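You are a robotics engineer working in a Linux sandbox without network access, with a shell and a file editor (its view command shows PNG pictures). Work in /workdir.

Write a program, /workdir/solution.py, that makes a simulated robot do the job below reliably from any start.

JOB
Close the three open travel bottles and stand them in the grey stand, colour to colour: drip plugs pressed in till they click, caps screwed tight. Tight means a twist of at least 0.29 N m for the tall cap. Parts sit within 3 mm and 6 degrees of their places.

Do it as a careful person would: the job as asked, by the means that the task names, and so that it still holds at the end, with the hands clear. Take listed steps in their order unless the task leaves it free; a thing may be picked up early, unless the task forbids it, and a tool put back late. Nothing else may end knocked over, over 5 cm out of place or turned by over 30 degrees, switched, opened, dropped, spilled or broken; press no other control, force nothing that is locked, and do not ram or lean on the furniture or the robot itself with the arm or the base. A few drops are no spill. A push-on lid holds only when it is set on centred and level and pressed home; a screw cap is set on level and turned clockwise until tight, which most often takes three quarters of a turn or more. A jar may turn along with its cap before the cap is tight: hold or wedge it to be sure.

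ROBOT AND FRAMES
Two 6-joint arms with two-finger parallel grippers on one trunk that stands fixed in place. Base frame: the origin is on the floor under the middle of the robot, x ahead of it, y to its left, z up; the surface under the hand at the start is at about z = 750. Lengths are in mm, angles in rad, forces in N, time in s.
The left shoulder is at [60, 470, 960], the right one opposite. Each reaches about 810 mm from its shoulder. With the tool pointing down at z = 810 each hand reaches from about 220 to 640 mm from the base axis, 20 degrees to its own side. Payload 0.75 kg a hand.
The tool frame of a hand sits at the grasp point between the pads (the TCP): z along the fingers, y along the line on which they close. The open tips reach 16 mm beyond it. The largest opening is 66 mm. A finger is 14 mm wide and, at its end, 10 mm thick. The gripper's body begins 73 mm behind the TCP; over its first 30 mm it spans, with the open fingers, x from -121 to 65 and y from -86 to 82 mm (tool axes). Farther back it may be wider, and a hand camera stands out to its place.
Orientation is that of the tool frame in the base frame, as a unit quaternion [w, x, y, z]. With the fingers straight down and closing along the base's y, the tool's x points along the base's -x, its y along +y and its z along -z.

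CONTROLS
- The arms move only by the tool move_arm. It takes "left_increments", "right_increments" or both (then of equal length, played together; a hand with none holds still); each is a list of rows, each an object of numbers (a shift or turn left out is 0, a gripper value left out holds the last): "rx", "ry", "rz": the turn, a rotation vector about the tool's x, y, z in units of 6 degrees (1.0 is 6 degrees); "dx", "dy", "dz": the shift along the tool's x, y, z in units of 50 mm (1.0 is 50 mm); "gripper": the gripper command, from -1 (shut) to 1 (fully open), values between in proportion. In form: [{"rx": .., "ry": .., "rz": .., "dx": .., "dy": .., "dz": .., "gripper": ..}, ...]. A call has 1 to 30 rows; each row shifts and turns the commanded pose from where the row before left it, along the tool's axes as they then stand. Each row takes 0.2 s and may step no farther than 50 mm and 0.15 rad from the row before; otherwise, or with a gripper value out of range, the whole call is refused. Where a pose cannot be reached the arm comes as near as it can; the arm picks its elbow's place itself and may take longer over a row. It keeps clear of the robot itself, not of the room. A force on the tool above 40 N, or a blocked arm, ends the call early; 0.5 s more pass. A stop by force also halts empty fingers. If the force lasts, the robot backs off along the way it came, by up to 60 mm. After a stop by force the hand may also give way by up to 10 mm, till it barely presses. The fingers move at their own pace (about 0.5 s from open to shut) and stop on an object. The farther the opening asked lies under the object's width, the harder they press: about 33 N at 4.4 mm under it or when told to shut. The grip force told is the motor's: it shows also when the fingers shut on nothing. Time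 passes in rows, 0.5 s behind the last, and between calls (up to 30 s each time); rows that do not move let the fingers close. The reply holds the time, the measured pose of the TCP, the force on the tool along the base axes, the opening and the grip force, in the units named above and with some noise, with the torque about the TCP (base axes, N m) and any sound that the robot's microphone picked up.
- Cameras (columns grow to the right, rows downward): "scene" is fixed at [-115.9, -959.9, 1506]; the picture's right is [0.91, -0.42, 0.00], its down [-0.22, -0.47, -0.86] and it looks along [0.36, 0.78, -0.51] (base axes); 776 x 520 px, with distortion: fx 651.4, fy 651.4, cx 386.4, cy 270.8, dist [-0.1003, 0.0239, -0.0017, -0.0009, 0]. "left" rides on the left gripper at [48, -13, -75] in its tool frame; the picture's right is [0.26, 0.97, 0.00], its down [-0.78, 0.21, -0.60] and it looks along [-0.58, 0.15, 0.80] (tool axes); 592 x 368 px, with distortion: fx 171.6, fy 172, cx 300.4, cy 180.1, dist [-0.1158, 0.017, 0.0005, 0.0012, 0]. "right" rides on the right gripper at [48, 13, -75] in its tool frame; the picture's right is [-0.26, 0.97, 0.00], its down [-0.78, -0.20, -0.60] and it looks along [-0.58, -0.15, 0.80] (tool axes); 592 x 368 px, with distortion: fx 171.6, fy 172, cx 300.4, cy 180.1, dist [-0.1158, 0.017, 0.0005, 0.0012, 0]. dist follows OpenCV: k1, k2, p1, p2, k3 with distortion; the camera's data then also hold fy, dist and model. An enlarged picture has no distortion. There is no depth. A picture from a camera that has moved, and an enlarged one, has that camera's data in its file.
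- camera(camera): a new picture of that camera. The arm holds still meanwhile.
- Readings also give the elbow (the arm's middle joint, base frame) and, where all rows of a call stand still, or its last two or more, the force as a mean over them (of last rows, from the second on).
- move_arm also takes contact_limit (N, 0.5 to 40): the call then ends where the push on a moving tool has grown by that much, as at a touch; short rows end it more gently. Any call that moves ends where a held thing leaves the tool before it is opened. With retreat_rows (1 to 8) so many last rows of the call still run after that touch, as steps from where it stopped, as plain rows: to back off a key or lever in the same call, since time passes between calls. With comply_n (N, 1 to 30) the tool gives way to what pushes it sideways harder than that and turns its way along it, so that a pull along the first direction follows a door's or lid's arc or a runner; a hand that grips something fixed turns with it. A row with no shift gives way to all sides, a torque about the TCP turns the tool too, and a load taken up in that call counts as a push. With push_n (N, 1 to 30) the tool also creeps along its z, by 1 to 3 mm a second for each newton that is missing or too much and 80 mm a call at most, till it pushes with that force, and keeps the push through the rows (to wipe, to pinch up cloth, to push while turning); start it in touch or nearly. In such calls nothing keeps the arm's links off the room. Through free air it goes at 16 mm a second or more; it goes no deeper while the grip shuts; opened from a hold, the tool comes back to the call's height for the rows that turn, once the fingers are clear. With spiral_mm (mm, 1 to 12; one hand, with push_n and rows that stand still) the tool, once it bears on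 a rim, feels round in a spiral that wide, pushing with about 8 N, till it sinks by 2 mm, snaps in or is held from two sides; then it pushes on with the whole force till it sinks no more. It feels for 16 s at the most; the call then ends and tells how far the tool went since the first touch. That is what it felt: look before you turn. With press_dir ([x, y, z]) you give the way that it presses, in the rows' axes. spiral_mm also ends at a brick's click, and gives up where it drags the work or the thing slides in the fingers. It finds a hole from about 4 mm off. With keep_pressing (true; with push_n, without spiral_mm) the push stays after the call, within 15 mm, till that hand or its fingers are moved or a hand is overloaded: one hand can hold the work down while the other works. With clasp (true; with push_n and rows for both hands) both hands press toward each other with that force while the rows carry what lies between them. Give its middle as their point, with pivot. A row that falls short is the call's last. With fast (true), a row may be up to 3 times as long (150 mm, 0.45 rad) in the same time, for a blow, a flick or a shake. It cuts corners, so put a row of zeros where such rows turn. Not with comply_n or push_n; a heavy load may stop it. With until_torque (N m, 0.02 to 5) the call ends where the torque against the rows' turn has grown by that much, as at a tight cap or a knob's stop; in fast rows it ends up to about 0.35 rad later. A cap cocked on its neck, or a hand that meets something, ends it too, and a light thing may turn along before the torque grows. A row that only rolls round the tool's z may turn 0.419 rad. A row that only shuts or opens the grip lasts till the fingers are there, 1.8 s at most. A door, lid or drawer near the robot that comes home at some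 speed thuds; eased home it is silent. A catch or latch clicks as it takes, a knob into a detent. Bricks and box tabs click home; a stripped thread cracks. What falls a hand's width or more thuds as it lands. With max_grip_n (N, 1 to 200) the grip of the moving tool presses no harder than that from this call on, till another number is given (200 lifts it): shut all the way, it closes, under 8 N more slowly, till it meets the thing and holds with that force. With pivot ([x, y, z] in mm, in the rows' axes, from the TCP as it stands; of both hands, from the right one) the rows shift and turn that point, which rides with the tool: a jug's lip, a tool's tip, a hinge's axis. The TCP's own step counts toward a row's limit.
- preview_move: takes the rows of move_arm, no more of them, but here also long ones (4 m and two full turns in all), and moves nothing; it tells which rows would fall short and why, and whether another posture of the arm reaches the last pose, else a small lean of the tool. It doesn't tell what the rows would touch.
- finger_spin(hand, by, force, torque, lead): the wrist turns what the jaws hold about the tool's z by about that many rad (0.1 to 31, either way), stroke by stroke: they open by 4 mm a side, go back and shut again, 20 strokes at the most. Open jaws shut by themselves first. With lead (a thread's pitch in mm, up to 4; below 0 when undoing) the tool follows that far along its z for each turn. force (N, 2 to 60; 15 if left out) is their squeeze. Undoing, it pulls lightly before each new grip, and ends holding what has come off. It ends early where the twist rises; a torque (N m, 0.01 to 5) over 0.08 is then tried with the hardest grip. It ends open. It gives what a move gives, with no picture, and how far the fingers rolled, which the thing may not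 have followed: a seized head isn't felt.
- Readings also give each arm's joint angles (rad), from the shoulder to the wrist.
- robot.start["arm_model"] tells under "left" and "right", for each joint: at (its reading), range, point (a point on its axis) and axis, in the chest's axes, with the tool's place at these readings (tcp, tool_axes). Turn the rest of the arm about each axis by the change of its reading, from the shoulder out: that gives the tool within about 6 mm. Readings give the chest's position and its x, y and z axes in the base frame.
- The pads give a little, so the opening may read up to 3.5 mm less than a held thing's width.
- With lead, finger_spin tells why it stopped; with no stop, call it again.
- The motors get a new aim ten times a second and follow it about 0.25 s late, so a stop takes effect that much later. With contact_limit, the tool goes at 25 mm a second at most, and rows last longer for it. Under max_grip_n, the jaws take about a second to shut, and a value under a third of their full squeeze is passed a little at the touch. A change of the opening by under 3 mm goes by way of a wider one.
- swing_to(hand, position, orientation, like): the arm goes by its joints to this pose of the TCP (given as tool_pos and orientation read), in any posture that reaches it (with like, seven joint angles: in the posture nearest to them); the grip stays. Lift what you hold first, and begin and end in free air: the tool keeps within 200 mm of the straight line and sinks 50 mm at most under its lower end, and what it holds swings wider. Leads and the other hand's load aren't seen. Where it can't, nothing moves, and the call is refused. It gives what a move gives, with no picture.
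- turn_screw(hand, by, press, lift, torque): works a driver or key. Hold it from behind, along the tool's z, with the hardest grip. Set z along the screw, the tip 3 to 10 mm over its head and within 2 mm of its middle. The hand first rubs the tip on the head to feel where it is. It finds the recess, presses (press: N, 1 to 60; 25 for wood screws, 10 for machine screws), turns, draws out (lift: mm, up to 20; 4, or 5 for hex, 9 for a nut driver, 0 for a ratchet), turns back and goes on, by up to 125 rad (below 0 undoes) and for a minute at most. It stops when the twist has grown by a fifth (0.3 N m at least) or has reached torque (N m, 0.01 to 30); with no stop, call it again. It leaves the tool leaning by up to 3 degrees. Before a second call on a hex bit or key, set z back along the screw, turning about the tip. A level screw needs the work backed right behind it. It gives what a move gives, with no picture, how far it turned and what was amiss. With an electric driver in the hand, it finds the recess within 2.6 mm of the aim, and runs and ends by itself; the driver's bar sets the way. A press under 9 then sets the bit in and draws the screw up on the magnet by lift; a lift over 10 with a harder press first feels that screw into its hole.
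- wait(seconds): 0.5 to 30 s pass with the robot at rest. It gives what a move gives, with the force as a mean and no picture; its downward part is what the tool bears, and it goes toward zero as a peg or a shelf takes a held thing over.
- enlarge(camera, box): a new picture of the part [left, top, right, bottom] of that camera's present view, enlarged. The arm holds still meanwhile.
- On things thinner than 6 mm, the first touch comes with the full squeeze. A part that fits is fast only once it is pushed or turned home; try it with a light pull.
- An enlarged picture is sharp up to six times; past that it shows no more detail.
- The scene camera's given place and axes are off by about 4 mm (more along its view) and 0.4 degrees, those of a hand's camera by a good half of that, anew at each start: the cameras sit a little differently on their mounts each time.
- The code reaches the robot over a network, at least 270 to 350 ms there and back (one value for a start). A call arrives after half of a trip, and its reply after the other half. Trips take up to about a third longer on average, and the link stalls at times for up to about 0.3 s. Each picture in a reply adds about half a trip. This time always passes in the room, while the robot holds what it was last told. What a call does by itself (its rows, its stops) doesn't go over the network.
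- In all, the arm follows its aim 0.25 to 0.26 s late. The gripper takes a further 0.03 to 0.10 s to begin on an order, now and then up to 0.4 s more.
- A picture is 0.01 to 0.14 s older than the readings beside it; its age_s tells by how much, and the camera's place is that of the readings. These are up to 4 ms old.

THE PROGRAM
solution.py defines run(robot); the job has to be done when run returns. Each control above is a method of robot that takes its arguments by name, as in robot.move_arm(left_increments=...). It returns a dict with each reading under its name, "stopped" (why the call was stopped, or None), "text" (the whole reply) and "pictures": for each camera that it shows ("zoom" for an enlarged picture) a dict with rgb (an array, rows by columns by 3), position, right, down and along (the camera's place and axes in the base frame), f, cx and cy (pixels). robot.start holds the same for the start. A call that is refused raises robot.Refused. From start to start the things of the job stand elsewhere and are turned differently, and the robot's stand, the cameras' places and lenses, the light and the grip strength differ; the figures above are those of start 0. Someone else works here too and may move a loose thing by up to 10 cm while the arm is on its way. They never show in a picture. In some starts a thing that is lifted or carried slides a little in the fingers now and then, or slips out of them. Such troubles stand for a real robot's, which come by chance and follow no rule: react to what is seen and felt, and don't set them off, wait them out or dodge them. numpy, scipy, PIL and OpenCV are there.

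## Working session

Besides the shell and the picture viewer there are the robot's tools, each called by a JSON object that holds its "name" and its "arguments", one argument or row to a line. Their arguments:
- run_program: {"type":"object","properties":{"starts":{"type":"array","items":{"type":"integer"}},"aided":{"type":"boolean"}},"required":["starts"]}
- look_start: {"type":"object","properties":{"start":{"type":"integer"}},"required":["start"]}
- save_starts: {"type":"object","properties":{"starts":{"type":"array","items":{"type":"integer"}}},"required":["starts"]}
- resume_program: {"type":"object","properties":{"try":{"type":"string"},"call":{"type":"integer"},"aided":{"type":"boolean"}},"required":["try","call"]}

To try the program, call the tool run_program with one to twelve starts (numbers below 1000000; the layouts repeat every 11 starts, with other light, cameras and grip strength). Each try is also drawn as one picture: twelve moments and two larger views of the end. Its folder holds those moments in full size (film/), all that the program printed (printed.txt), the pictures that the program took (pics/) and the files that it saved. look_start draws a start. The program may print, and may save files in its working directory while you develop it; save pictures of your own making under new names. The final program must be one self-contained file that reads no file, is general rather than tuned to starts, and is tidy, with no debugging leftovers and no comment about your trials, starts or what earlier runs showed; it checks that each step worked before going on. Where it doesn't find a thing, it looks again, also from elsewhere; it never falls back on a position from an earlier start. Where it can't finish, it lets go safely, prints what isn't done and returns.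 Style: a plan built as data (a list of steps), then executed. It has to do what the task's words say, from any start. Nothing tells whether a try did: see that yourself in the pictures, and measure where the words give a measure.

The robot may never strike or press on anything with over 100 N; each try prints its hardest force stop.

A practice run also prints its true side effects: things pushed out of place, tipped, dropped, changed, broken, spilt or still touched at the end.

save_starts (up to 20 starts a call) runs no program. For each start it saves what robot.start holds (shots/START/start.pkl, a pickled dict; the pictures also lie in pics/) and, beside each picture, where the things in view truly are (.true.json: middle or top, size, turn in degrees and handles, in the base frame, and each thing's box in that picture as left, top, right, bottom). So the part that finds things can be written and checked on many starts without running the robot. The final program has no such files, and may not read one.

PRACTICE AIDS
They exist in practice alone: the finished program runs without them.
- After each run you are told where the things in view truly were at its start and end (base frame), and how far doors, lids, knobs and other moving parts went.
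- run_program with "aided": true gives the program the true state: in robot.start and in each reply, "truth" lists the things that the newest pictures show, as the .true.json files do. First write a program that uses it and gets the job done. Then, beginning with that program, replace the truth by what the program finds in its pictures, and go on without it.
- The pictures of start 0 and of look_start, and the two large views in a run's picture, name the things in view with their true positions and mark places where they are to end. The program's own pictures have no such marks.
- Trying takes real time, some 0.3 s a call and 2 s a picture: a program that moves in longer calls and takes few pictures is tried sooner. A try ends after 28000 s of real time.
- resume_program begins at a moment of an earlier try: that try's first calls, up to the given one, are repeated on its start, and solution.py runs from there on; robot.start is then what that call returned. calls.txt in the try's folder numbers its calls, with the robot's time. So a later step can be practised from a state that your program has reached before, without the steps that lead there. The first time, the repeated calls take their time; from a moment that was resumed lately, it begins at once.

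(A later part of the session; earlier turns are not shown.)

```bash
cd /workdir && sed -n 1041,1560p solution.py
```

```text
    ground = np.stack([along, sideways, 0 * along], -1) @ rot_z(stand.heading).T + stand.centre
    ground[..., 2] = height
    votes, voters = 0, 0
    for sight in sights:
        tint, plain = sight.tint(kind, colour, ground)
        votes, voters = votes + tint * plain, voters + plain
    share = np.float32(np.clip(votes - 1, 0, None) / np.maximum(voters - 1, 1))
    share[((abs(along) < STAND_HALF[0]) & (abs(sideways) < STAND_HALF[1])) != on_stand] = 0
    share = cv2.GaussianBlur(share, (0, 0), 5 / cell) * np.where(sideways < -265, 0.5, 1)
    tops = np.argwhere((share == cv2.dilate(share, np.ones((9, 9)))) & (share > 0.2))
    return [ground[tuple(top)] for top in sorted(tops, key=lambda top: -share[tuple(top)])]


# ---------------------------------------------------------------- one arm

FULL_OPENING = 66.0
JOINT_STIFFNESS = np.array([65.0, 235.0, 190.0, 25.0, 100.0, 25.0]) * 1000
JOINT_TOLERANCE = np.array([0.4, 0.4, 0.6, 1.5, 1.2, 3.0]) / 1000
ROWS_TILL_DRIFT = 200


class Arm:
    """One arm: its readings, the pose it was told, and the calibration that links them to the room."""

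    def __init__(self, robot, side):
        self.robot, self.side = robot, side
        start = robot.start
        chest = frame(np.array(start["chest axes"]).T, start["chest position"])
        self.told = Chain(start["arm_model"][side], chest)
        self.true = Chain(start["arm_model"][side], chest)
        self.lens = View(start["pictures"][side])
        self.heard = ""
        self.read(start)
        self.told_mount = inverse(self.told.pose(self.joints)) @ self.lens.told
        self.mount = self.told_mount
        self.aim = self.joints.copy()
        self.way = np.zeros(6)
        self.trim = np.zeros((2, 6))
        self.sightings = []
        self.in_step, self.rows_played = False, 0
        self.load = self.origin = self.retreat = None
        self.opening = FULL_OPENING
        self.rest = self.told.solve(frame(hand_axes(0), self.told.shoulder * [1, 1, 0] + [290, 0, 1030]))

    # readings

    def read(self, reply):
        self.reply = reply
        self.heard += str(reply.get("heard") or "")
        w, x, y, z = reply[f"{self.side}_orientation"]
        pose = frame(Rotation.from_quat([x, y, z, w]).as_matrix(), reply[f"{self.side}_tool_pos"])
        joints = np.array(reply[f"{self.side}_joint angles"])[Chain.JOINTS]
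        self.joints = self.refined(joints, pose, 8e-4)
        self.width = reply[f"{self.side}_width"]
        self.force = np.array(reply[f"{self.side}_wrist_force"], float)
        self.moment = np.array(reply[f"{self.side}_moment"], float)

    def refined(self, joints, pose, turn_noise):
        weight = 1 / np.repeat([0.1, turn_noise], 3)
        slope = np.r_[self.told.jacobian(joints) * weight[:, None], np.eye(6) / 5e-4]
        error = np.r_[gap(self.told.pose(joints), pose) * weight, np.zeros(6)]
        return joints + np.linalg.lstsq(slope, error, rcond=None)[0]

    @property
    def pose(self):
        return self.true.pose(self.joints)

    @property
    def carried(self):
        return self.load.moved(self.pose)

    def holds_load(self):
        return self.load is not None and 3 < self.width < self.origin.grip.width + 4

    def slide_at(self, pose):
        """How much lower the load hangs at a pose than it would if it had not slid in the fingers."""
        taken = self.origin.part.moved(inverse(self.origin.tool))
        return max(0.0, taken.moved(pose).middle[2] - self.load.moved(pose).middle[2])

    def is_borne(self, pose):
        """Whether something keeps the hand from coming down to a pose."""
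        lag = self.pose[2, 3] - pose[2, 3]
        return lag > 9 or (lag > 4 and self.force[2] > 8)

    def heard_click(self):
        return "snap" in self.heard or "click" in self.heard

    def heading_to(self, point):
        return bearing(point - self.true.shoulder)

    def distance_to(self, point):
        return norm((point - self.true.shoulder)[:2])

    def solve(self, pose):
        joints = self.true.solve(pose, 0.1)
        if joints is None:
            raise Setback(f"the {self.side} arm cannot reach {pose[:3, 3].round()}")
        return joints

    def onward(self, poses):
        """Joints for poses that follow on from the present one, without turning the wrist over."""
        path = [self.joints]
        for pose in poses:
            joints = self.true.solve(pose, 0.1, path[-1])
            path.append(self.solve(pose) if joints is None else joints)
        return path[1:]

    # pictures

    def look(self, points=None, margin=0.0):
        """A picture from the hand, enlarged to the points and so many millimetres around them."""
        self.lens.pose = self.pose @ self.mount
        view = take_picture(self.robot, self.side, self.lens, points, margin)
        view.joints = self.refined(self.joints, view.told @ inverse(self.told_mount), 2e-4)
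        self.place(view)
        return view

    def place(self, view):
        view.tool = self.true.pose(view.joints)
        view.pose = view.tool @ self.mount

    def sight_stand(self, view, stand):
        """Keep what a picture of the stand tells of the camera's true pose."""
        seen, score = spot_stand(view, stand.centre, 70)
        starts = [view.pose] * (len(self.sightings) > 2) + [stand_as_seen(stand, seen) @ view.pose] * (score > 0.3)
        fits = [fit_to_stand(view, stand, start, [30] * 3 + [0.1] * 3) for start in starts]
        pose, curvature, share = max(fits, key=lambda fit: fit[2], default=(None, None, 0))
        if share < 0.5:
            return False
        spread = np.linalg.inv(curvature + np.eye(6) * 1e-6) + np.diag([0.4] * 3 + [0.003] * 3) ** 2
        weight = np.linalg.cholesky(np.linalg.inv(spread)).T
        self.sightings.append((view.joints, pose, stand.centre, weight))
        return True

    def calibrate(self, mount_shift=None):
        """Fit the joints' zeros, the base and the camera's mount to the sightings of the stand."""
        prior = np.array([0.02] * 3 + [0.035] * 3 + [20, 20, 5, 0.015, 0.015, 0.05] + [2.5] * 3 + [0.005] * 3)
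        expected = np.zeros(len(prior))
        if mount_shift is not None:
            expected[12:15], prior[12:15] = mount_shift, 0.3

        def adopt(x):
            self.true.zero = x[:6]
            self.true.base = self.told.base @ nudge(x[6:12])
            self.mount = shifted(self.told_mount @ nudge(np.r_[0, 0, 0, x[15:]]), x[12:15])

        def misfit(scaled):
            adopt(expected + scaled * prior)
            errors = [scaled]
            for joints, pose, centre, weight in self.sightings:
                change = self.true.pose(joints) @ self.mount @ inverse(pose)
                errors.append(weight @ np.r_[carry(change, centre) - centre, turn_of(change)])
            return np.concatenate(errors)

        fit = least_squares(misfit, np.zeros(len(prior)), loss="soft_l1", f_scale=2.5)
        errors = np.linalg.norm(misfit(fit.x)[len(prior):].reshape(-1, 6), axis=1)
        if len(errors) > 4 and errors.max() > 6:
            del self.sightings[errors.argmax()]
            return self.calibrate(mount_shift)
        return errors

    # motion

    def lead(self, joints, way):
        """How far the aim has to lie ahead of each joint, against weight and friction."""
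        elbow, wrist, tool = self.told.links(joints)
        outward = unit((wrist - self.told.shoulder) * [1, 1, 0])
        arm, fore, hand = ((b - a) @ outward for a, b in
                           ((self.told.shoulder, wrist), (elbow, wrist), (wrist, tool[:3, 3])))
        sag = np.array([0, 0.039 * arm + 0.012 * hand, 0.036 * fore + 0.01 * hand, 0, 0.022 * hand, 0])
        drag = np.array([4.5, 2 + 0.56 * sag[1], 7.0, 2.0, 2.5, 5.5])
        trim = self.trim.mean(0) + way * (self.trim[0] - self.trim[1]) / 2
        return (way * drag - sag) / 1000 + trim

    def aims_for(self, path):
        """The aims that lead the joints along a path, with the slack taken up first."""
        aims, previous = [], self.joints
        for joints in path:
            step = joints - previous
            moving = abs(step) > JOINT_TOLERANCE
            way = np.where(moving, np.sign(step), self.way)
            if not aims and (way != self.way).any():
                slack = previous + self.lead(previous, np.where(way != self.way, 0.6 * way, way))
                aims.append(np.where(way != self.way, slack, self.aim))
            self.way, previous = way, np.where(moving, joints, previous)
            aims.append(joints + self.lead(joints, way))
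        return aims

    def rows_for(self, aims):
        rows, pose = [], self.told.pose(self.aim)
        for aim in aims:
            target = self.told.pose(aim)
            step = gap(pose, target)
            count = int(max(norm(step[:3]) / 48, norm(step[3:]) / 0.147)) + 1
            start = pose
            for k in range(1, count + 1):
                after = blend(start, target, k / count)
                local = inverse(pose) @ after
                values = np.r_[local[:3, 3] / 50, turn_of(local) / (6 * DEG)]
                rows.append(dict(zip(("dx", "dy", "dz", "rx", "ry", "rz"), map(float, values))))
                pose = after
            self.aim = aim
        return rows

    def send(self, rows, **options):
        """Play rows; a call that ends early leaves the told pose unknown."""
        self.rows_played += len(rows)
        for first in range(0, len(rows), 30):
            self.read(self.robot.move_arm(**{f"{self.side}_increments": rows[first:first + 30]}, **options))
            if self.reply["stopped"]:
                self.in_step = False
                return False
        return True

    def swing(self, joints):
        """Go by the joints, which makes the told pose known again. The robot refuses this close to things."""
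        way = np.where(abs(joints - self.joints) > 2e-3, np.sign(joints - self.joints), 0)
        aim = joints + self.lead(joints, way)
        pose = self.told.pose(aim)
        x, y, z, w = Rotation.from_matrix(pose[:3, :3]).as_quat()
        try:
            self.read(self.robot.swing_to(hand=self.side, position=pose[:3, 3].tolist(),
                                          orientation=[w, x, y, z], like=np.insert(aim, 2, 0).tolist()))
        except self.robot.Refused:
            return False
        self.aim, self.way, self.in_step, self.rows_played = aim, way, not self.reply["stopped"], 0
        if not self.in_step:
            raise Setback(f"the {self.side} arm was stopped: {self.reply['stopped']}")
        return True

    def follow(self, path, learn=0.5, push=0.0):
        """Follow joints, pushing down with a force; in free air, learn from the error that is left."""
        if not self.in_step and not self.swing(self.joints):
            self.way, self.in_step, self.rows_played = np.zeros(6), True, ROWS_TILL_DRIFT
            self.aim = self.joints + self.lead(self.joints, self.way)
        moving = abs(path[-1] - self.joints) > JOINT_TOLERANCE
        aims = np.array(self.aims_for(path)) - self.told.jacobian(path[-1])[2] * push / JOINT_STIFFNESS
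        if not self.send(self.rows_for(aims)):
            raise Setback(f"the {self.side} arm was stopped: {self.reply['stopped']}")
        error = np.clip(path[-1] - self.joints, -0.005, 0.005) * moving
        self.trim = np.clip(self.trim + learn * error * [self.way > 0, self.way < 0], -0.012, 0.012)

    def line(self, pose, speed=120.0):
        """The joint path of a straight move, eased at both ends."""
        here = self.pose
        step = gap(here, pose)
        count = int(max(norm(step[:3]) / speed, norm(step[3:]) / 0.55) / 0.2 * 1.25) + 2
        shares = np.arange(1, count + 1) / count
        shares = shares - np.sin(2 * np.pi * shares) / (2 * np.pi) * 0.35
        return self.onward(blend(here, pose, share) for share in shares)

    def go(self, pose, speed=120.0, learn=0.5):
        self.follow(self.line(pose, speed), learn)

    def inch(self, pose, point, learn=0.6):
        """A small step that brings a point of the tool exactly to where the pose has it.

        The big joints have wide slack, so where they would have to turn back the wrist stands in.
        """
        joints = self.onward([pose])[0]
        if not steady([self.joints, joints]):
            return self.go(pose, 40, learn)
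        slope = self.true.jacobian(joints)
        slope = np.r_[slope[:3] + np.cross(slope[3:].T, pose[:3, :3] @ point).T, slope[3:] * 25]
        back = (joints - self.joints) * self.way < 0
        for held in ([0] + [k for k in (1, 2) if back[k]], [0]):
            change = np.zeros(6)
            change[held] = (self.joints - joints)[held]
            change[change == 0] = np.linalg.lstsq(slope[:, change == 0], -slope @ change, rcond=None)[0]
            error = slope @ change
            if abs(change).max() < 0.04 and norm(error[:3]) < 0.2 and norm(error[3:]) < 0.5:
                joints, self.way[0] = joints + change, 0
                break
        self.follow([(self.joints + joints) / 2, joints], learn)

    def settle(self, pose, point):
        """Inch to a pose, and again if the joints stick or overshoot; gives how far the point is still off."""
        for learn in (0, 0.6, 0.6):
            self.inch(pose, point, learn)
            miss = norm(carry(self.pose, point) - carry(pose, point))
            if miss < 3:
                break
        return miss

    def glide(self, leg):
        """Follow joints, eased at both ends."""
        shares = np.linspace(0, 1, int(len(leg) * 0.8) + 3)[1:]
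        places = (shares - np.sin(2 * np.pi * shares) / (2 * np.pi) * 0.3) * (len(leg) - 1)
        if len(leg) > 1:
            self.follow(np.array([np.interp(places, np.arange(len(leg)), q) for q in leg.T]).T)

    def run_leg(self, leg):
        """Follow a leg of a route and tell whether that worked; a straight wrist is best passed by a swing."""
        leg = np.array(leg)
        straight = np.flatnonzero(abs(leg[:, 4]) < 0.3)
        if len(straight):
            first, last = max(straight[0] - 1, 0), min(straight[-1] + 1, len(leg) - 1)
            self.glide(leg[:first + 1])
            leg = leg[last if self.swing(leg[last]) else first:]
        self.glide(leg)
        if abs(self.joints - leg[-1]).max() > 0.06 or self.rows_played > ROWS_TILL_DRIFT:
            self.swing(leg[-1])
        leeway = 0.2 if abs(leg[-1, 4]) > 0.2 else 1.0
        miss = gap(self.pose, self.true.pose(leg[-1]))
        return abs(self.joints - leg[-1]).max() < leeway and norm(miss[:3]) < 25 and norm(miss[3:]) < 0.15

    def relax(self):
        """Stop pushing and twisting, so that the hand stays put when it lets go."""
        if self.in_step:
            self.way = np.zeros(6)
            self.send(self.rows_for([self.joints + self.lead(self.joints, self.way)] * 2))

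    def open(self, opening):
        self.opening = opening
        self.send([{"gripper": 2 * opening / FULL_OPENING - 1}])

    def shut(self):
        self.send([{"gripper": -1.0}, {}])


def take_picture(robot, camera, lens, points=None, margin=0.0):
    if points is not None:
        around = np.r_[np.eye(3), -np.eye(3)] * margin
        pixels = lens.project(np.reshape(points, (-1, 1, 3)) + around).reshape(-1, 2)
        low, high = pixels.min(0), pixels.max(0)
        half = np.maximum((high - low) / 2, lens.size / 12)
        middle = np.clip((low + high) / 2, np.minimum(half, lens.size / 2),
                         np.maximum(lens.size - half, lens.size / 2))
        box = np.r_[np.maximum(middle - half, 0), np.minimum(middle + half, lens.size)]
        if (half < 0.42 * lens.size).all():
            reply = robot.enlarge(camera=camera, box=[int(round(v)) for v in box])
            return View(reply["pictures"]["zoom"])
    return View(robot.camera(camera=camera)["pictures"][camera])


# ---------------------------------------------------------------- moving clear of things

ROOM_TO_SLIDE = 12.0


def segment_distance(points, a, b):
    share = np.clip((points - a) @ (b - a) / ((b - a) @ (b - a)), 0, 1)
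    return np.linalg.norm(points - a - share[:, None] * (b - a), axis=1)


def body_points(arm, joints, opening):
    """Points over the gripper and along the forearm."""
    elbow, wrist, tool = arm.true.links(joints)
    forearm = wrist + np.outer(np.linspace(0, 0.7, 5), elbow - wrist) - UP * 35
    return np.r_[carry(tool, Hand(arm.side, round(opening)).skin), forearm]


def arm_solids(arm):
    """Convex solids that take in an arm's two long links and its hand."""
    elbow, wrist, tool = arm.true.links(arm.joints)
    cube = block(*[(-45, 45)] * 3)
    return [np.r_[elbow + cube, end + cube] for end in (arm.true.shoulder, wrist)] + [
        carry(tool, Hand(arm.side, FULL_OPENING).skin)]


def gap_to_arm(points, arm, joints, opening):
    """The least distance of points from an arm in a posture."""
    elbow, wrist, tool = arm.true.links(joints)
    near = points[segment_distance(points, wrist, tool[:3, 3]) < 170]
    least = Hand(arm.side, round(opening)).distance(tool, near).min() if len(near) else 45.0
    return min(least, segment_distance(points, wrist, elbow).min() - 45,
               segment_distance(points, elbow, arm.true.shoulder).min() - 55)


def reach_for(arm, pose, like=UNTURNED):
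    """Joints for a pose, drawn in toward the shoulder as far as the arm's length demands."""
    inward = -level(arm.heading_to(pose[:3, 3]))
    for back in range(0, 130, 10):
        joints = arm.true.solve(shifted(pose, inward * back), 0.35, like)
        if joints is not None:
            return joints
    return None


def steady(path, most=0.35):
    """Whether a path of joints is complete and without jumps."""
    return all(q is not None for q in path) and abs(np.diff(path, axis=0)).max() < most


def joint_leg(arm, start, end):
    count = int(max(abs(end - start).max() / 0.1,
                    norm(gap(arm.true.pose(start), arm.true.pose(end))[:3]) / 22)) + 1
    return [start + (end - start) * share for share in np.linspace(0, 1, count + 1)]


def straight_leg(arm, start, end):
    first, last = arm.true.pose(start), arm.true.pose(end)
    step = gap(first, last)
    count = int(max(norm(step[3:]) / 0.1, norm(step[:3]) / 22)) + 1
    leg = [start] + [arm.true.solve(blend(first, last, (k + 1) / count), 0.1) for k in range(count)]
    return leg if steady(leg + [end]) and abs(np.array(leg)[:, 4]).min() > 0.25 else None


class Mover:
    """Finds and follows ways for the arms through the room."""

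    def __init__(self, arms, room):
        self.arms, self.room = arms, room

    def other(self, arm):
        return self.arms[SIDES[1 - SIDES.index(arm.side)]]

    def clearance(self, arm, joints, opening, load=None, alone=False):
        """Room left around an arm and its load, which is a part posed in the tool's frame."""
        points = body_points(arm, joints, opening)
        if load is not None:
            carried = carry(arm.true.pose(joints), load.points())
            points = np.r_[points, carried, carried - UP * ROOM_TO_SLIDE * (load.kind == "bottle")]
        least = self.room.clearance(points)
        if alone:
            return least
        other = self.other(arm)
        return min(least, gap_to_arm(points, other, other.joints, other.width) - 3)

    def route(self, arm, start, goal, opening, load=None, alone=False, lowest=0):
        """Legs of joints from one posture to another, as low as is safe, or None."""
        ends = [self.clearance(arm, q, opening, load, alone=alone) for q in (start, goal)]
        spots = [arm.true.pose(q)[:3, 3] for q in (start, goal)]
        most_tilt = load and max(load.moved(arm.true.pose(q)).tilt for q in (start, goal)) + 10 * DEG

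        def safe(joints):
            pose = arm.true.pose(joints)
            need = min([14.0] + [end - 1 + 0.15 * norm(pose[:3, 3] - spot) for end, spot in zip(ends, spots)])
            spills = load is not None and load.kind == "bottle" and load.moved(pose).tilt > most_tilt
            return not spills and self.clearance(arm, joints, opening, load, alone=alone) >= need

        def leg(a, b):
            for option in (straight_leg(arm, a, b), joint_leg(arm, a, b)):
                if option is not None and all(safe(q) for q in option[1:]):
                    return option
            return None

        def raised(joints, height):
            pose = arm.true.pose(joints)
            rise = height - pose[2, 3]
            return joints if rise < 5 else reach_for(arm, shifted(pose, UP * rise), joints)

        heights = [(z, []) for z in (0, 870, 900, 930, 960, 1000, 1040)] + [(940, [arm.rest]), (1020, [arm.rest])]
        for detour in ([raised(start, z), *via, raised(goal, z)] for z, via in heights if z >= lowest):
            if any(q is None for q in detour):
                continue
            stops, legs = [start, *detour, goal], []
            for a, b in zip(stops, stops[1:]):
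                if abs(a - b).max() > 1e-6:
                    legs.append(leg(a, b))
                    if legs[-1] is None:
                        break
            else:
                return legs
        return None

    def travel(self, arm, goal, opening=None):
        width = arm.width if opening is None else max(opening, arm.width)
        for lowest in (0, 950, 1010):
            legs = self.route(arm, arm.joints, goal, width, arm.load, lowest=lowest)
            if legs is not None and all(arm.run_leg(leg) for leg in legs):
                break
        else:
            raise Setback(f"the {arm.side} arm has no clear way")
        if opening is not None and abs(opening - arm.width) > 3:
            arm.open(opening)

    def rest(self, arm):
        """Send an arm to its resting place, after the other one if that is in its way."""
        if abs(arm.joints - arm.rest).max() > 0.05:
            if self.route(arm, arm.joints, arm.rest, arm.width, arm.load) is None:
                self.travel(self.other(arm), self.other(arm).rest)
            self.travel(arm, arm.rest)


# ---------------------------------------------------------------- looking at the table

# Poses for seeing the stand: out and sideways from it, height, lean and roll (degrees).
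STAND_VIEWS = ((0, 0, 1000, 0, 0), (20, 0, 930, 0, -60), (20, 0, 930, 0, 60), (-60, 100, 950, 0, 30),
               (-60, -100, 950, 0, -30), (-50, 0, 925, 40, 0), (-130, 0, 950, 65, 0),
               (-110, -30, 925, 55, 25), (-30, 0, 950, 35, 155), (-60, 30, 960, 30, -150))
# Poses for seeing the table: out and aside from the stand's middle, height, lean and heading inward.
TABLE_VIEWS = ((-90, 190, 1090, 15, 0), (20, 260, 1020, 5, 25), (-160, 140, 980, 25, 25),
               (-60, 130, 1000, 22, -15), (90, 200, 1060, -8, 60))
POOR_MATCH, GOOD_MATCH = 0.55, 0.73
# How a held part may have moved in the fingers: the slide downward and the swing (degrees).
SMALL_MOVES = ((0, 0), (6, 0), (0, 15), (0, -15), (12, 0), (0, 30), (0, -30), (-6, 0))
LOAD_MOVES = {"bottle": [(slide, 0) for slide in (0, 6, 12, 18, 24, -6, 31, 38, 45, 52)],
              "plug": SMALL_MOVES, "cap": SMALL_MOVES}


class Eyes:
    """Calibrates the cameras on the stand and finds the parts."""

    def __init__(self, robot, arms):
        self.robot, self.arms = robot, arms
        self.scene = View(robot.start["pictures"]["scene"])
        self.scene_fix, self.scene_aimed = np.eye(4), False
        self.room = self.mover = None
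        self.searches = Counter()

    def from_scene(self, points=None, margin=0.0):
        view = take_picture(self.robot, "scene", self.scene, points, margin)
        view.pose = self.scene_fix @ view.told
        return view

    # the stand

    def find_stand(self):
        """Spot the stand from the hands' resting places or else from farther in."""
        ahead = np.array([420.0, 0.0, STAND_Z])
        for inward in (0, 200, 330):
            for arm in self.arms.values():
                spot = arm.told.pose(arm.rest)[:3, 3]
                spot[1] -= np.sign(spot[1]) * inward
                arm.swing(arm.solve(frame(hand_axes(arm.heading_to(spot)), spot)))
            for look in (lambda: self.from_scene([ahead], 260), *(arm.look for arm in self.arms.values())):
                view = look()
                stand, score = spot_stand(view, ahead, 260)
                if score > 0.4:
```

```bash
cd /workdir && sed -n 1561,2080p solution.py
```

```text
                    stand = settle_stand(view, stand)
                    self.room = Room(stand, [arm.true for arm in self.arms.values()])
                    self.mover = Mover(self.arms, self.room)
                    return
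        raise Setback("the stand is not in sight")

    def holes(self):
        return [self.room.stand.hole(colour) for colour in COLOURS]

    def calibrate(self, arm):
        """Tie an arm's readings and its camera to the stand and to its own fingers."""
        stand = self.room.stand
        self.mover.rest(self.mover.other(arm))
        arm.sightings, shifts = [], []
        arm.open(36)
        for out, aside, height, lean, roll in STAND_VIEWS:
            radius = min(arm.distance_to(stand.centre) + out, 530 + 200 * np.sin(lean * DEG))
            heading = arm.heading_to(stand.centre) + aside / radius
            spot = np.r_[(arm.true.shoulder + level(heading) * radius)[:2], height]
            joints = arm.true.solve(frame(hand_axes(heading, lean * DEG, roll * DEG * arm.true.sign), spot))
            if joints is None or self.mover.clearance(arm, joints, FULL_OPENING) < 5:
                continue
            self.mover.travel(arm, joints)
            if arm.width < 50:
                view = arm.look(carry(arm.pose, [[0, -28, TIP_Z], [0, 28, TIP_Z], [0, 0, -15]]), 8)
                view.pose = view.tool @ arm.told_mount
                shifts += [shift for shift in [fit_fingers(view, arm.width)] if shift is not None]
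                if len(shifts) == 2:
                    arm.open(FULL_OPENING)
            if arm.sight_stand(arm.look(self.holes(), 32 if arm.sightings else 60), stand):
                arm.calibrate(np.mean(shifts, 0) if shifts else None)
        arm.open(FULL_OPENING)
        if len(arm.sightings) < 5:
            raise Setback(f"the {arm.side} hand's camera does not make out the stand")

    def aim_scene(self):
        stand = self.room.stand
        view = self.from_scene(self.holes(), 60)
        seen, score = spot_stand(view, stand.centre, 60)
        if score > 0.4:
            start = stand_as_seen(stand, settle_stand(view, seen)) @ view.pose
            pose, _, share = fit_to_stand(view, stand, start, [4] * 3 + [0.005] * 3)
            if share > 0.6:
                self.scene_fix, self.scene_aimed = pose @ inverse(view.told), True
                self.scene.pose = self.scene_fix @ self.scene.told

    # finding parts

    def covers(self, view, arm, part=None):
        """Outlines of the fingers, and of whatever else is known to lie in front of a part."""
        solids, others = [], list(self.room.parts.values())
        if arm is not None:
            fingers = finger_solids(arm.width) + finger_solids(arm.width, FINGER_ROOT)
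            solids += [carry(view.tool, finger) for finger in fingers]
            others += [arm.load.moved(view.tool)] if arm.load else []
        for other in others if part else ():
            toward, offset = colour_middle(part) - view.eye, colour_middle(other) - view.eye
            if other.key != part.key and norm(offset) < norm(toward) and angle_between(offset, toward) < 0.7:
                solids += opaque_solids(other)
        return [hull_of(view, solid) for solid in solids]

    def take_posts(self, which):
        """Bring both hands to a pair of places from which they overlook the table."""
        out, aside, height, lean, heading = TABLE_VIEWS[which % len(TABLE_VIEWS)]
        for arm, way in zip(self.arms.values(), (1, -1)):
            spot = self.room.stand.centre * [1, 1, 0] + [out, way * aside, height]
            joints = reach_for(arm, frame(hand_axes(-way * heading * DEG, lean * DEG), spot))
            if joints is not None and self.mover.route(arm, arm.joints, joints, FULL_OPENING) is not None:
                self.mover.travel(arm, joints, FULL_OPENING)

    def all_cameras(self, point, margin):
        """Enlarged pictures of a point from every camera that faces it."""
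        sights = []
        for arm in self.arms.values():
            arm.lens.pose = arm.pose @ arm.mount
            if arm.lens.shows(arm.lens.project(point), 4):
                view = arm.look(point, margin)
                sights.append(Sight(view, self.covers(view, arm), 1.5))
        if self.scene.shows(self.scene.project(point), 4):
            sights.append(Sight(self.from_scene(point, margin), [], 3.5))
        return sights

    def visits(self, point, bearings, far):
        """Have a hand's camera look down aslant at a point, along one bearing after another; yields its arm."""
        for toward in bearings:
            eye = point + far * unit(UP - level(toward))
            arms = sorted(self.arms.values(), key=lambda arm: arm.distance_to(eye))
            for swing, arm in itertools.product((0, 35, -35), arms):
                axes = hand_axes(toward + swing * DEG, 28 * DEG)
                joints = arm.true.solve(frame(axes, eye - axes @ arm.mount[:3, 3]), 0.35)
                if joints is None or self.mover.clearance(arm, joints, FULL_OPENING, alone=True) < 12:
                    continue
                self.mover.rest(self.mover.other(arm))
                if self.mover.route(arm, arm.joints, joints, FULL_OPENING) is not None:
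                    self.mover.travel(arm, joints, FULL_OPENING)
                    yield arm
                    break

    def walk_around(self, point, margin):
        """Enlarged pictures of a point, which the hands go and take from up to three sides."""
        sights = []
        for arm in itertools.islice(self.visits(point, np.array([-45, 45, 0, -90, 90]) * DEG, 270), 3):
            view = arm.look(point, margin)
            sights.append(Sight(view, self.covers(view, arm), 1.5))
        return sights

    def overview(self):
        corners = [self.room.stand.centre + [x, y, -20] for x in (-130, 270) for y in (-380, 380)]
        views = [(arm.look(), arm) for arm in self.arms.values()] + [(self.from_scene(corners, 20), None)]
        return [(Sight(view, self.covers(view, arm)), arm) for view, arm in views]

    def rounds(self, first):
        """Pictures of the table, with a way to look closer: post by post, and in the end all of them together."""
        from_hands = []
        for post in range(len(TABLE_VIEWS) + 1):
            self.take_posts(first + post)
            if not self.scene_aimed:
                self.aim_scene()
            *hands, scene = (sight for sight, _ in self.overview())
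            from_hands += hands
            yield hands + [scene], self.all_cameras
        yield from_hands + [scene], self.walk_around

    def search(self, wanted):
        """Look for parts, given by kind and colour, round after round till all are made out.

        A part that has to be sought over and over is looked at from another post first each time.
        """
        room, scores, clear = self.room, dict.fromkeys(wanted, POOR_MATCH), {}
        for key in scores:
            room.parts.pop(key, None)
        first = max(0, min(self.searches[key] for key in scores) - 1)
        self.searches.update(list(scores))
        begun, room.surveyed = room.surveyed, room.surveyed and all(kind != "bottle" for kind, _ in scores)
        for count, (overview, look_closer) in enumerate(self.rounds(first)):
            for colour in COLOURS:
                kinds = [kind for kind in PROFILES if scores.get((kind, colour), 1) < GOOD_MATCH]
                finds = self.search_table(colour, kinds, overview, look_closer, count > 0)
                missing = [kind for kind in kinds if kind not in [find.part.kind for find in finds]]
                finds += [find for kind in missing if begun for find in self.search_seat(kind, colour)]
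                for score, part, sights in finds:
                    if score > scores[part.key]:
                        scores[part.key], clear[part.key] = score, self.adopt(part, sights)
            if min(scores.values()) > (GOOD_MATCH if count < 2 else POOR_MATCH):
                break
        room.surveyed = True
        for key in (key for key in clear if not clear[key]):
            self.look_at_end(room.parts[key])

    def search_table(self, colour, kinds, overview, look_closer, also_fallen):
        """The best find for each kind among the patches of a colour."""
        room, best, small = self.room, {}, [kind for kind in kinds if kind != "bottle"]
        known = [part for part in room.parts.values() if part.colour == colour and part.kind not in kinds]
        groups = (("bottle", 804, False, [kind for kind in kinds if kind == "bottle"]),
                  ("cap", 765, False, kinds if also_fallen else small),
                  ("cap", 794, True, small if also_fallen and room.surveyed else []))
        for shape, height, on_stand, group in groups:
            spots = colour_spots(overview, shape, colour, room.stand, height, on_stand) if group else []
            for spot in spots[:7]:
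                sure = [find.part for find in best.values() if find.score > GOOD_MATCH]
                if set(group) <= {part.kind for part in sure}:
                    break
                if any(part.distance(spot[None])[0] < 3 for part in known + sure):
                    continue
                sights = look_closer(spot, 32)
                if len(sights) > 1:
                    find = recognise(group, colour, spot, room.level_at(spot), sights, colour in room.plugged)
                    if find.score > max(POOR_MATCH, best.get(find.part.kind, (0,))[0]):
                        best[find.part.kind] = find
        return list(best.values())

    def search_seat(self, kind, colour):
        """The find, if any, of a part in or on its place, or of a bottle in any hole."""
        seats = [self.room.seat(kind, colour)]
        if kind == "bottle":
            seats += [seats[0].shifted(hole - self.room.hole(colour)) for hole in self.holes()
                      if norm(hole - self.room.hole(colour)) > 1]
        others = [part for part in self.room.parts.values() if part.kind == kind and part.colour != colour]
        for seat in (seat for seat in seats if all(norm(part.foot - seat.foot) > 20 for part in others)):
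            sights = self.all_cameras(colour_middle(seat), 36)
            for rise in (0, 8, 18) if len(sights) > 1 else ():
                part = fit_part(seat.shifted(UP * rise), sights, [4, 4, 4, 0.2, 0.2, 0.1], (6, 4, 2.5, 1.5, 1),
                                closed=colour in self.room.plugged)
                if agreement(sights) > 0.6 and any(sight.shows(part) for sight in sights):
                    return [Find(agreement(sights), part, sights)]
        return []

    def adopt(self, part, sights):
        """Note a part that was found; tells whether it is clear which way round it lies."""
        verdicts = {is_right_way_round(sight, part) for sight in sights} - {None} if part.kind == "cap" else {True}
        if verdicts == {False}:
            part = part.turned_over()
        self.room.note(self.room.at_rest(part))
        return len(verdicts) == 1 or part.tilt < 40 * DEG

    def look_at_end(self, cap):
        """Go and see which end of a lying cap is the open one."""
        bearings = [bearing(cap.axis) + (end + off) * DEG for off in (0, 20, -20, 35, -35) for end in (0, 180)]
        for arm in self.visits(cap.middle, bearings, 180):
            seen, sight = self.fit_from(arm, cap)
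            verdict = seen and is_right_way_round(sight, seen)
            if verdict is not None:
                return self.room.note(seen if verdict else seen.turned_over())

    def absent(self, parts):
        """The keys of those parts whose places are in plain view and empty."""
        overview, gone = self.overview(), set()
        robot = [solid for arm in self.arms.values() for solid in arm_solids(arm)]
        hidden = {arm: [] if arm else [hull_of(sight.view, solid) for solid in robot] for sight, arm in overview}
        for part in parts:
            verdicts = {Sight(sight.view, self.covers(sight.view, arm, part) + hidden[arm]).shows(part)
                        for sight, arm in overview}
            if verdicts - {None} == {False}:
                gone.add(part.key)
        return gone

    def review(self):
        """Search again for the parts that are in doubt, and for loose ones that are no longer where they were."""
        room = self.room
        wanted, room.doubted = room.doubted | self.absent(filter(room.is_loose, room.parts.values())), set()
        if wanted:
            self.search(sorted(wanted))

    # close looks

    def fit_from(self, arm, part, reach=9, sway=0.05, depth=1.5):
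        """A part as a hand's camera shows it now (None if it is not there), and the picture."""
        view = arm.look(part.points(), 6 + reach)
        sight = Sight(view, self.covers(view, arm, part))
        sigma = [4, 4, depth, *[0.01 if part.kind == "bottle" else sway] * 2, 0.15]
        fits = []

        def guesses():
            yield part, 0.0
            yield slid_into_place(part, [sight], reach), 0.0
            _, share, best = max(fits, key=lambda fit: fit[0])
            if share < 0.8 and self.room.is_loose(part) and part.kind != "bottle":
                for turn in (0, 20, -20) if best.tilt > 45 * DEG else (0,):
                    yield self.room.at_rest(best).swung(rot_z(turn * DEG)), 0.03

        for guess, doubt in guesses():
            fitted = fit_part(guess, [sight], sigma, closed=self.room.is_closed(part))
            fits.append((sight.share - doubt, sight.share, fitted))
            if sight.share > 0.85:
                break
        _, sight.share, fitted = max(fits, key=lambda fit: fit[0])
        return fitted if sight.share > 0.5 and sight.shows(fitted) is not False else None, sight

    def confirm(self, arm, part, *leeway):
        seen, sight = self.fit_from(arm, part, *leeway)
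        if seen is None:
            self.room.forget(part)
            raise Setback(f"{part} is not where it was")
        if part.kind == "cap" and self.room.is_loose(part) and is_right_way_round(sight, seen) is False:
            self.room.note(self.room.at_rest(seen.turned_over()))
            raise Setback(f"{part} has its opening at the other end")
        self.room.note(self.room.at_rest(seen))
        return seen

    def check_load(self, arm):
        """See how the held part sits in the fingers: it may have slid down or swung between the pads."""
        moves, points = LOAD_MOVES[arm.load.kind], arm.carried.points()
        view = arm.look(np.r_[points, points - UP * max(moves)[0] / 2], 8)
        sight, axes = Sight(view, self.covers(view, arm)), view.tool[:3, :3]
        pads = frame(np.eye(3), PADS)
        fits = []
        for slide, tip in moves:
            guess = arm.load.moved(view.tool @ pads @ frame(rot_y(tip * DEG), np.zeros(3)) @ inverse(pads))
            fitted = fit_part(guess.shifted(-UP * slide), [sight], [2.5, 0.6, 2.5, 0.01, 0.08, 0.01],
                              basis=axes, closed=guess.colour in self.room.plugged)
            fits.append((sight.share - 0.015 * len(fits), fitted))
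            if sight.share > 0.8:
                break
        share, fitted = max(fits, key=lambda fit: fit[0])
        if share > 0.5:
            arm.load = fitted.moved(inverse(view.tool))

    def is_lifted(self, arm, bottle):
        """Whether a bottle has come up with the plug that the hand holds."""
        view = arm.look(bottle.points(), 15)
        sight, shares = Sight(view, self.covers(view, arm, bottle)), []
        for rise in (0, 8, 12, 16):
            fit_part(bottle.shifted(UP * rise), [sight], [1.5, 1.5, 1.5, 0.02, 0.02, 0.01], closed=True)
            shares.append(sight.share)
        return max(shares[1:]) > max(shares[0], 0.4) + 0.15

    def plain_share(self, arm, tool, points):
        """How many of the points the camera of a loaded hand would see from a pose."""
        view = copy.copy(arm.lens)
        view.tool, view.pose = tool, tool @ arm.mount
        covers = self.covers(view, arm) + [hull_of(view, solid) for solid in opaque_solids(arm.load.moved(tool))]
        return uncovered(view, view.project(points), covers).mean()

    def find_seat(self, arm, kind, colour):
        """The place for the held part, as the hand's camera shows what it is to sit in or on."""
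        room = self.room
        if kind == "bottle":
            view = arm.look(self.holes(), 28)
            pose, _, share = fit_to_stand(view, room.stand, view.pose, [3, 3, 0.3, 1e-4, 1e-4, 0.02])
            if share > 0.15:
                room.stand = moved_stand(room.stand, view.pose @ inverse(pose))
            return room.seat(kind, colour)
        below = room.seat("bottle" if kind == "plug" else "plug", colour)
        from_above = unit(carry(arm.pose, arm.mount[:3, 3]) - colour_middle(below))[2] > 0.65
        below = self.confirm(arm, below, 4, 0.01, 0.2 if from_above else 3)
        return Part(kind, colour, upright(np.r_[below.middle[:2], HOLE_FLOOR_Z + SEAT_HEIGHT[kind]]))


# ---------------------------------------------------------------- choosing grips

LEAST_GAP = 4.0
LIFT = {"bottle": 48.0, "plug": 34.0, "cap": 42.0}
# At 45 degrees the camera would be level with the upper edge of a bottle's band and misjudge the bottle's tilt.
SLANTS = {"bottle": (0, 15, 30, 40, 55, 64, 70, 74), "plug": (0, 15, 30, 42, 52, 66, 72, 78, 90, 105, 117, 135, 155),
          "cap": (0, 15, 30, 45, 60, 75, 90, 110, 135, 160)}
# Heights at which a bottle is taken, with their costs: a low grip leaves it the most room to slide.
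BOTTLE_HEIGHTS = ((42, 0.0), (50, 0.35), (57, 0.65))
MOST_FITTING_SLANT = {"bottle": 75 * DEG, "plug": 55 * DEG, "cap": 80 * DEG}
RELEASE_LEAN = 23 * DEG
STROKE_STEP = 15 * DEG
NOZZLE_WIDTH, FLANGE_WIDTH = 11.4, 21.0


@dataclass(eq=False)
class Grip:
    """A hold on a part: the tool's slant to the part's axis and its pose in the part's frame."""
    slant: float
    pose: np.ndarray
    opening: float
    width: float
    cost: float = 0.0

    def on(self, part, turn):
        """The tool's pose when this grip is taken from a side, counted from the lower side."""
        axes = rot_z(bearing(part.axis)) @ rot_y(part.tilt) if part.tilt > 0.2 else turn_onto(UP, part.axis)
        return frame(axes @ rot_z(turn), part.foot) @ self.pose


def grip_at(height, bite, slant, opening, width, flipped=False, cost=0.0):
    axes = hand_axes(0, slant, np.pi * flipped)
    return Grip(slant, frame(axes, UP * height - axes @ [TIP_X, 0, TIP_Z - bite]), opening, width, cost)


@lru_cache(None)
def grips_for(kind):
    """The grips for a kind of part, but for those from which the camera would miss a bottle's band."""
    grips = []
    for degrees, flipped in itertools.product(SLANTS[kind], (False, True)):
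        slant = degrees * DEG
        if flipped and degrees <= (60 if kind == "bottle" else 0):
            continue
        if kind == "bottle":
            grips += [grip_at(height, 8 + 5 * np.sin(slant), slant, 52, 34, flipped, cost)
                      for height, cost in BOTTLE_HEIGHTS]
        elif kind == "cap":
            grips.append(grip_at(21, 8, slant, 46, 27.6, flipped))
        elif slant < MOST_FITTING_SLANT["plug"]:
            height = 10.7 + 4 * np.cos(slant) + 7.3 * np.sin(slant)
            grips.append(grip_at(height, 4, slant, 28, NOZZLE_WIDTH, flipped))
        else:
            grips.append(grip_at(8.8, 5, slant, 38, FLANGE_WIDTH, flipped))
    return grips


HOLDING_GRIPS = (grip_at(42, 13, 74 * DEG, 50, 34), grip_at(38, 13, 68 * DEG, 50, 34))
TURNING_GRIPS = tuple(grip_at(23, 7, slant * DEG, 44, 27.6) for slant in (0, 10, 20, 30, 40))


def backed_off(tool, part):
    """The pose from which the open fingers close in on a part, and to which they return."""
    depth = TIP_Z - carry(inverse(tool), part.points())[:, 2].min()
    return shifted(tool, UP * 8 - tool[:3, 2] * (depth + 12))


def aligned(tool, part, target):
    """The tool's pose that takes a part along to a target's place and axis with the least turn."""
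    turn = turn_onto(part.axis, target.axis)
    return frame(turn @ tool[:3, :3], target.middle + turn @ (tool[:3, 3] - part.middle))


def lies_nose_down(part):
    return part.kind == "plug" and part.tilt > 90 * DEG


def strain(path):
    """How awkward postures are: a stretched elbow, a straight wrist, a hand rolled far."""
    _, _, elbow, swivel, wrist, roll = abs(np.array(path)).T
    return (2 * max(0, 0.9 - elbow.min()) + 4 * max(0, 0.45 - wrist.min())
            + 0.2 * swivel.max() ** 2 + 0.07 * roll.max() ** 2)


@dataclass(eq=False)
class Reach:
    """One arm's grip on a part in one pose, the pose above it, and the loose parts in its way."""
    arm: Arm
    grip: Grip
    part: Part
    tool: np.ndarray
    above: np.ndarray
    joints: np.ndarray
    cost: float
    points: np.ndarray = None
    blockers: tuple = ()


@dataclass(eq=False)
class Move:
    """Two reaches that belong together: both ends of a carry, or the holding and the turning hand."""
    first: Reach
    second: Reach
    cost: float
    sweep: float = 0.0

    @property
    def blockers(self):
        return self.first.blockers + self.second.blockers


@lru_cache(None)
def hands_gap(side, holding, turning, steps):
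    """The room between the two hands on one bottle, with one turned by so many steps from the other."""
    other = SIDES[1 - SIDES.index(side)]
    tool = frame(rot_z(steps * STROKE_STEP), UP * (SEAT_HEIGHT["cap"] - THREAD_DEPTH)) @ turning.pose
    return Hand(side, 36).distance(holding.pose, carry(tool, Hand(other, turning.opening).skin)).min()


class Planner:
    """Works out which arm takes a part by which grip, and where a part can be put down meanwhile."""

    BLOCKER_COST, STOPOVER_COST, FAILURE_COST = 5.0, 2.0, 0.6

    def __init__(self, mover):
        self.mover, self.arms, self.room = mover, mover.arms, mover.room
        self.failures = Counter()

    def reach(self, arm, grip, part, turn, lift=0.0):
        """A reach, not yet checked for room, if the arm can close in, back off and lift."""
        tool = grip.on(part, turn)
        if tool[2, 2] > (-0.2 if self.room.is_loose(part) else 0.05) or abs(tool[2, 1]) > 0.45:
            return None
        path, poses = [], [shifted(tool, UP * lift)] * (lift > 0) + [backed_off(tool, part), tool]
        for pose in poses:
            path.append(arm.true.solve(pose, 0.3))
            if path[-1] is None:
                return None
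        wrist = np.array(path)[:, 4]
        if abs(np.diff(path, axis=0)).max() > 0.9 or (wrist.min() < 0.13 and wrist.max() > -0.13):
            return None
        return Reach(arm, grip, part, tool, poses[0], path[0], strain(path) + 2 * tool[2, 1] ** 2
                     + grip.cost + self.FAILURE_COST * self.failures[arm, grip, part.key])

    def has_room(self, reach, poses):
        """Add what the things around cost to a reach; the fingertips may all but touch the table."""
        skin = Hand(reach.arm.side, reach.grip.opening).skin
        reach.points = np.concatenate([carry(pose, skin) for pose in poses])
        tips = np.tile(skin[:, 2] > TIP_Z - 10, len(poses))
        if self.room.fixed_clearance(reach.points + np.outer(tips, UP * 5)) < LEAST_GAP:
            return False
        gaps = self.room.gaps(reach.points + np.outer(tips, UP * 3))
        reach.blockers = tuple(part for part, space in gaps.items() if space < LEAST_GAP)
        reach.cost += self.BLOCKER_COST * len(reach.blockers) + sum(
            (12 - space) / 8 for space in gaps.values() if LEAST_GAP <= space < 12)
        return all(map(self.room.is_loose, reach.blockers))

    def reaches(self, choices, most_slant=np.pi, least_slant=0.0):
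        """The best reach for a part in any of these poses, for each arm and grip that has one."""
        best, kind = {}, choices[0].kind
        grips = [grip for grip in grips_for(kind) if least_slant <= grip.slant < most_slant]
        for key in itertools.product(self.arms.values(), grips):
            found = [self.reach(*key, part, turn, LIFT[kind])
                     for part in choices for turn in np.arange(24) * STROKE_STEP]
            for reach in sorted(filter(None, found), key=lambda reach: reach.cost):
                if key in best and reach.cost >= best[key].cost:
                    break
                back = backed_off(reach.tool, reach.part)
                poses = [reach.above, reach.tool, blend(reach.tool, back, 0.5), back]
                if self.has_room(reach, poses) and (key not in best or reach.cost < best[key].cost):
                    best[key] = reach
        return best

    def link(self, here, there):
        """The cheapest move with one grip for both ends and a way between them, or None."""
        moves = []
        for first, second in ((here[key], there[key]) for key in here if key in there):
            lean = max(angle_between(reach.tool[:3, 2], -UP) for reach in (first, second))
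            wrist_flips = first.joints[4] * second.joints[4] < 0
            moves.append(Move(first, second, first.cost + second.cost + (lean / 0.95) ** 2 + wrist_flips))
        for move in sorted(moves, key=lambda move: move.cost)[:8]:
            first, load = move.first, move.first.part.moved(inverse(move.first.tool))
            if move.blockers or self.mover.route(first.arm, first.joints, move.second.joints,
                                                 first.grip.width, load, alone=True) is not None:
                return move
        return None

    def free_spots(self, part, keep_clear=np.zeros((0, 3))):
        """Level spots away from other things, handy for the arms and not far from the part."""
        room, rated = self.room, []
        low = keep_clear[keep_clear[:, 2] < BOARD_Z + part.length + 25]
        patch = np.r_[circle(12) * 30, circle(6) * 12] + UP * 12
        for along, sideways in itertools.product(range(-260, 261, 20), range(-190, 131, 20)):
            spot = room.stand.centre + rot_z(room.stand.heading) @ [along, sideways, 0]
            spot[2] = room.level_at(spot)
            space = min([90] + [norm((other.middle - spot)[:2]) for other in room.parts.values()])
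            if (space > 55 and norm(spot - part.middle) > 35 and spot[0] > 300
                    and spot[2] < STAND_Z and room.is_flat(spot, 24)
                    and room.fixed_clearance(spot + patch) > 5
                    and not (np.linalg.norm((low - spot)[:, :2], axis=1) < 34).any()):
                stretch = min(arm.distance_to(spot) for arm in self.arms.values())
                rated.append((norm(spot - part.middle) / 400 + max(0, stretch - 480) / 50 - space / 60, spot))
        spots = []
        for _, spot in sorted(rated, key=lambda pair: pair[0]):
            if all(norm(spot - other) > 70 for other in spots):
                spots.append(spot)
        return spots

    def stopovers(self, part, spots):
        """Poses in which a part could be left on free spots: standing, or lying with its top toward an arm."""
        for spot in () if lies_nose_down(part) else spots[:5]:
            yield resting(*part.key, spot, spot[2])
        for turn, spot in itertools.product((180, 130, 230, 80, 280), spots[:3]) if part.tilt > 45 * DEG else ():
```

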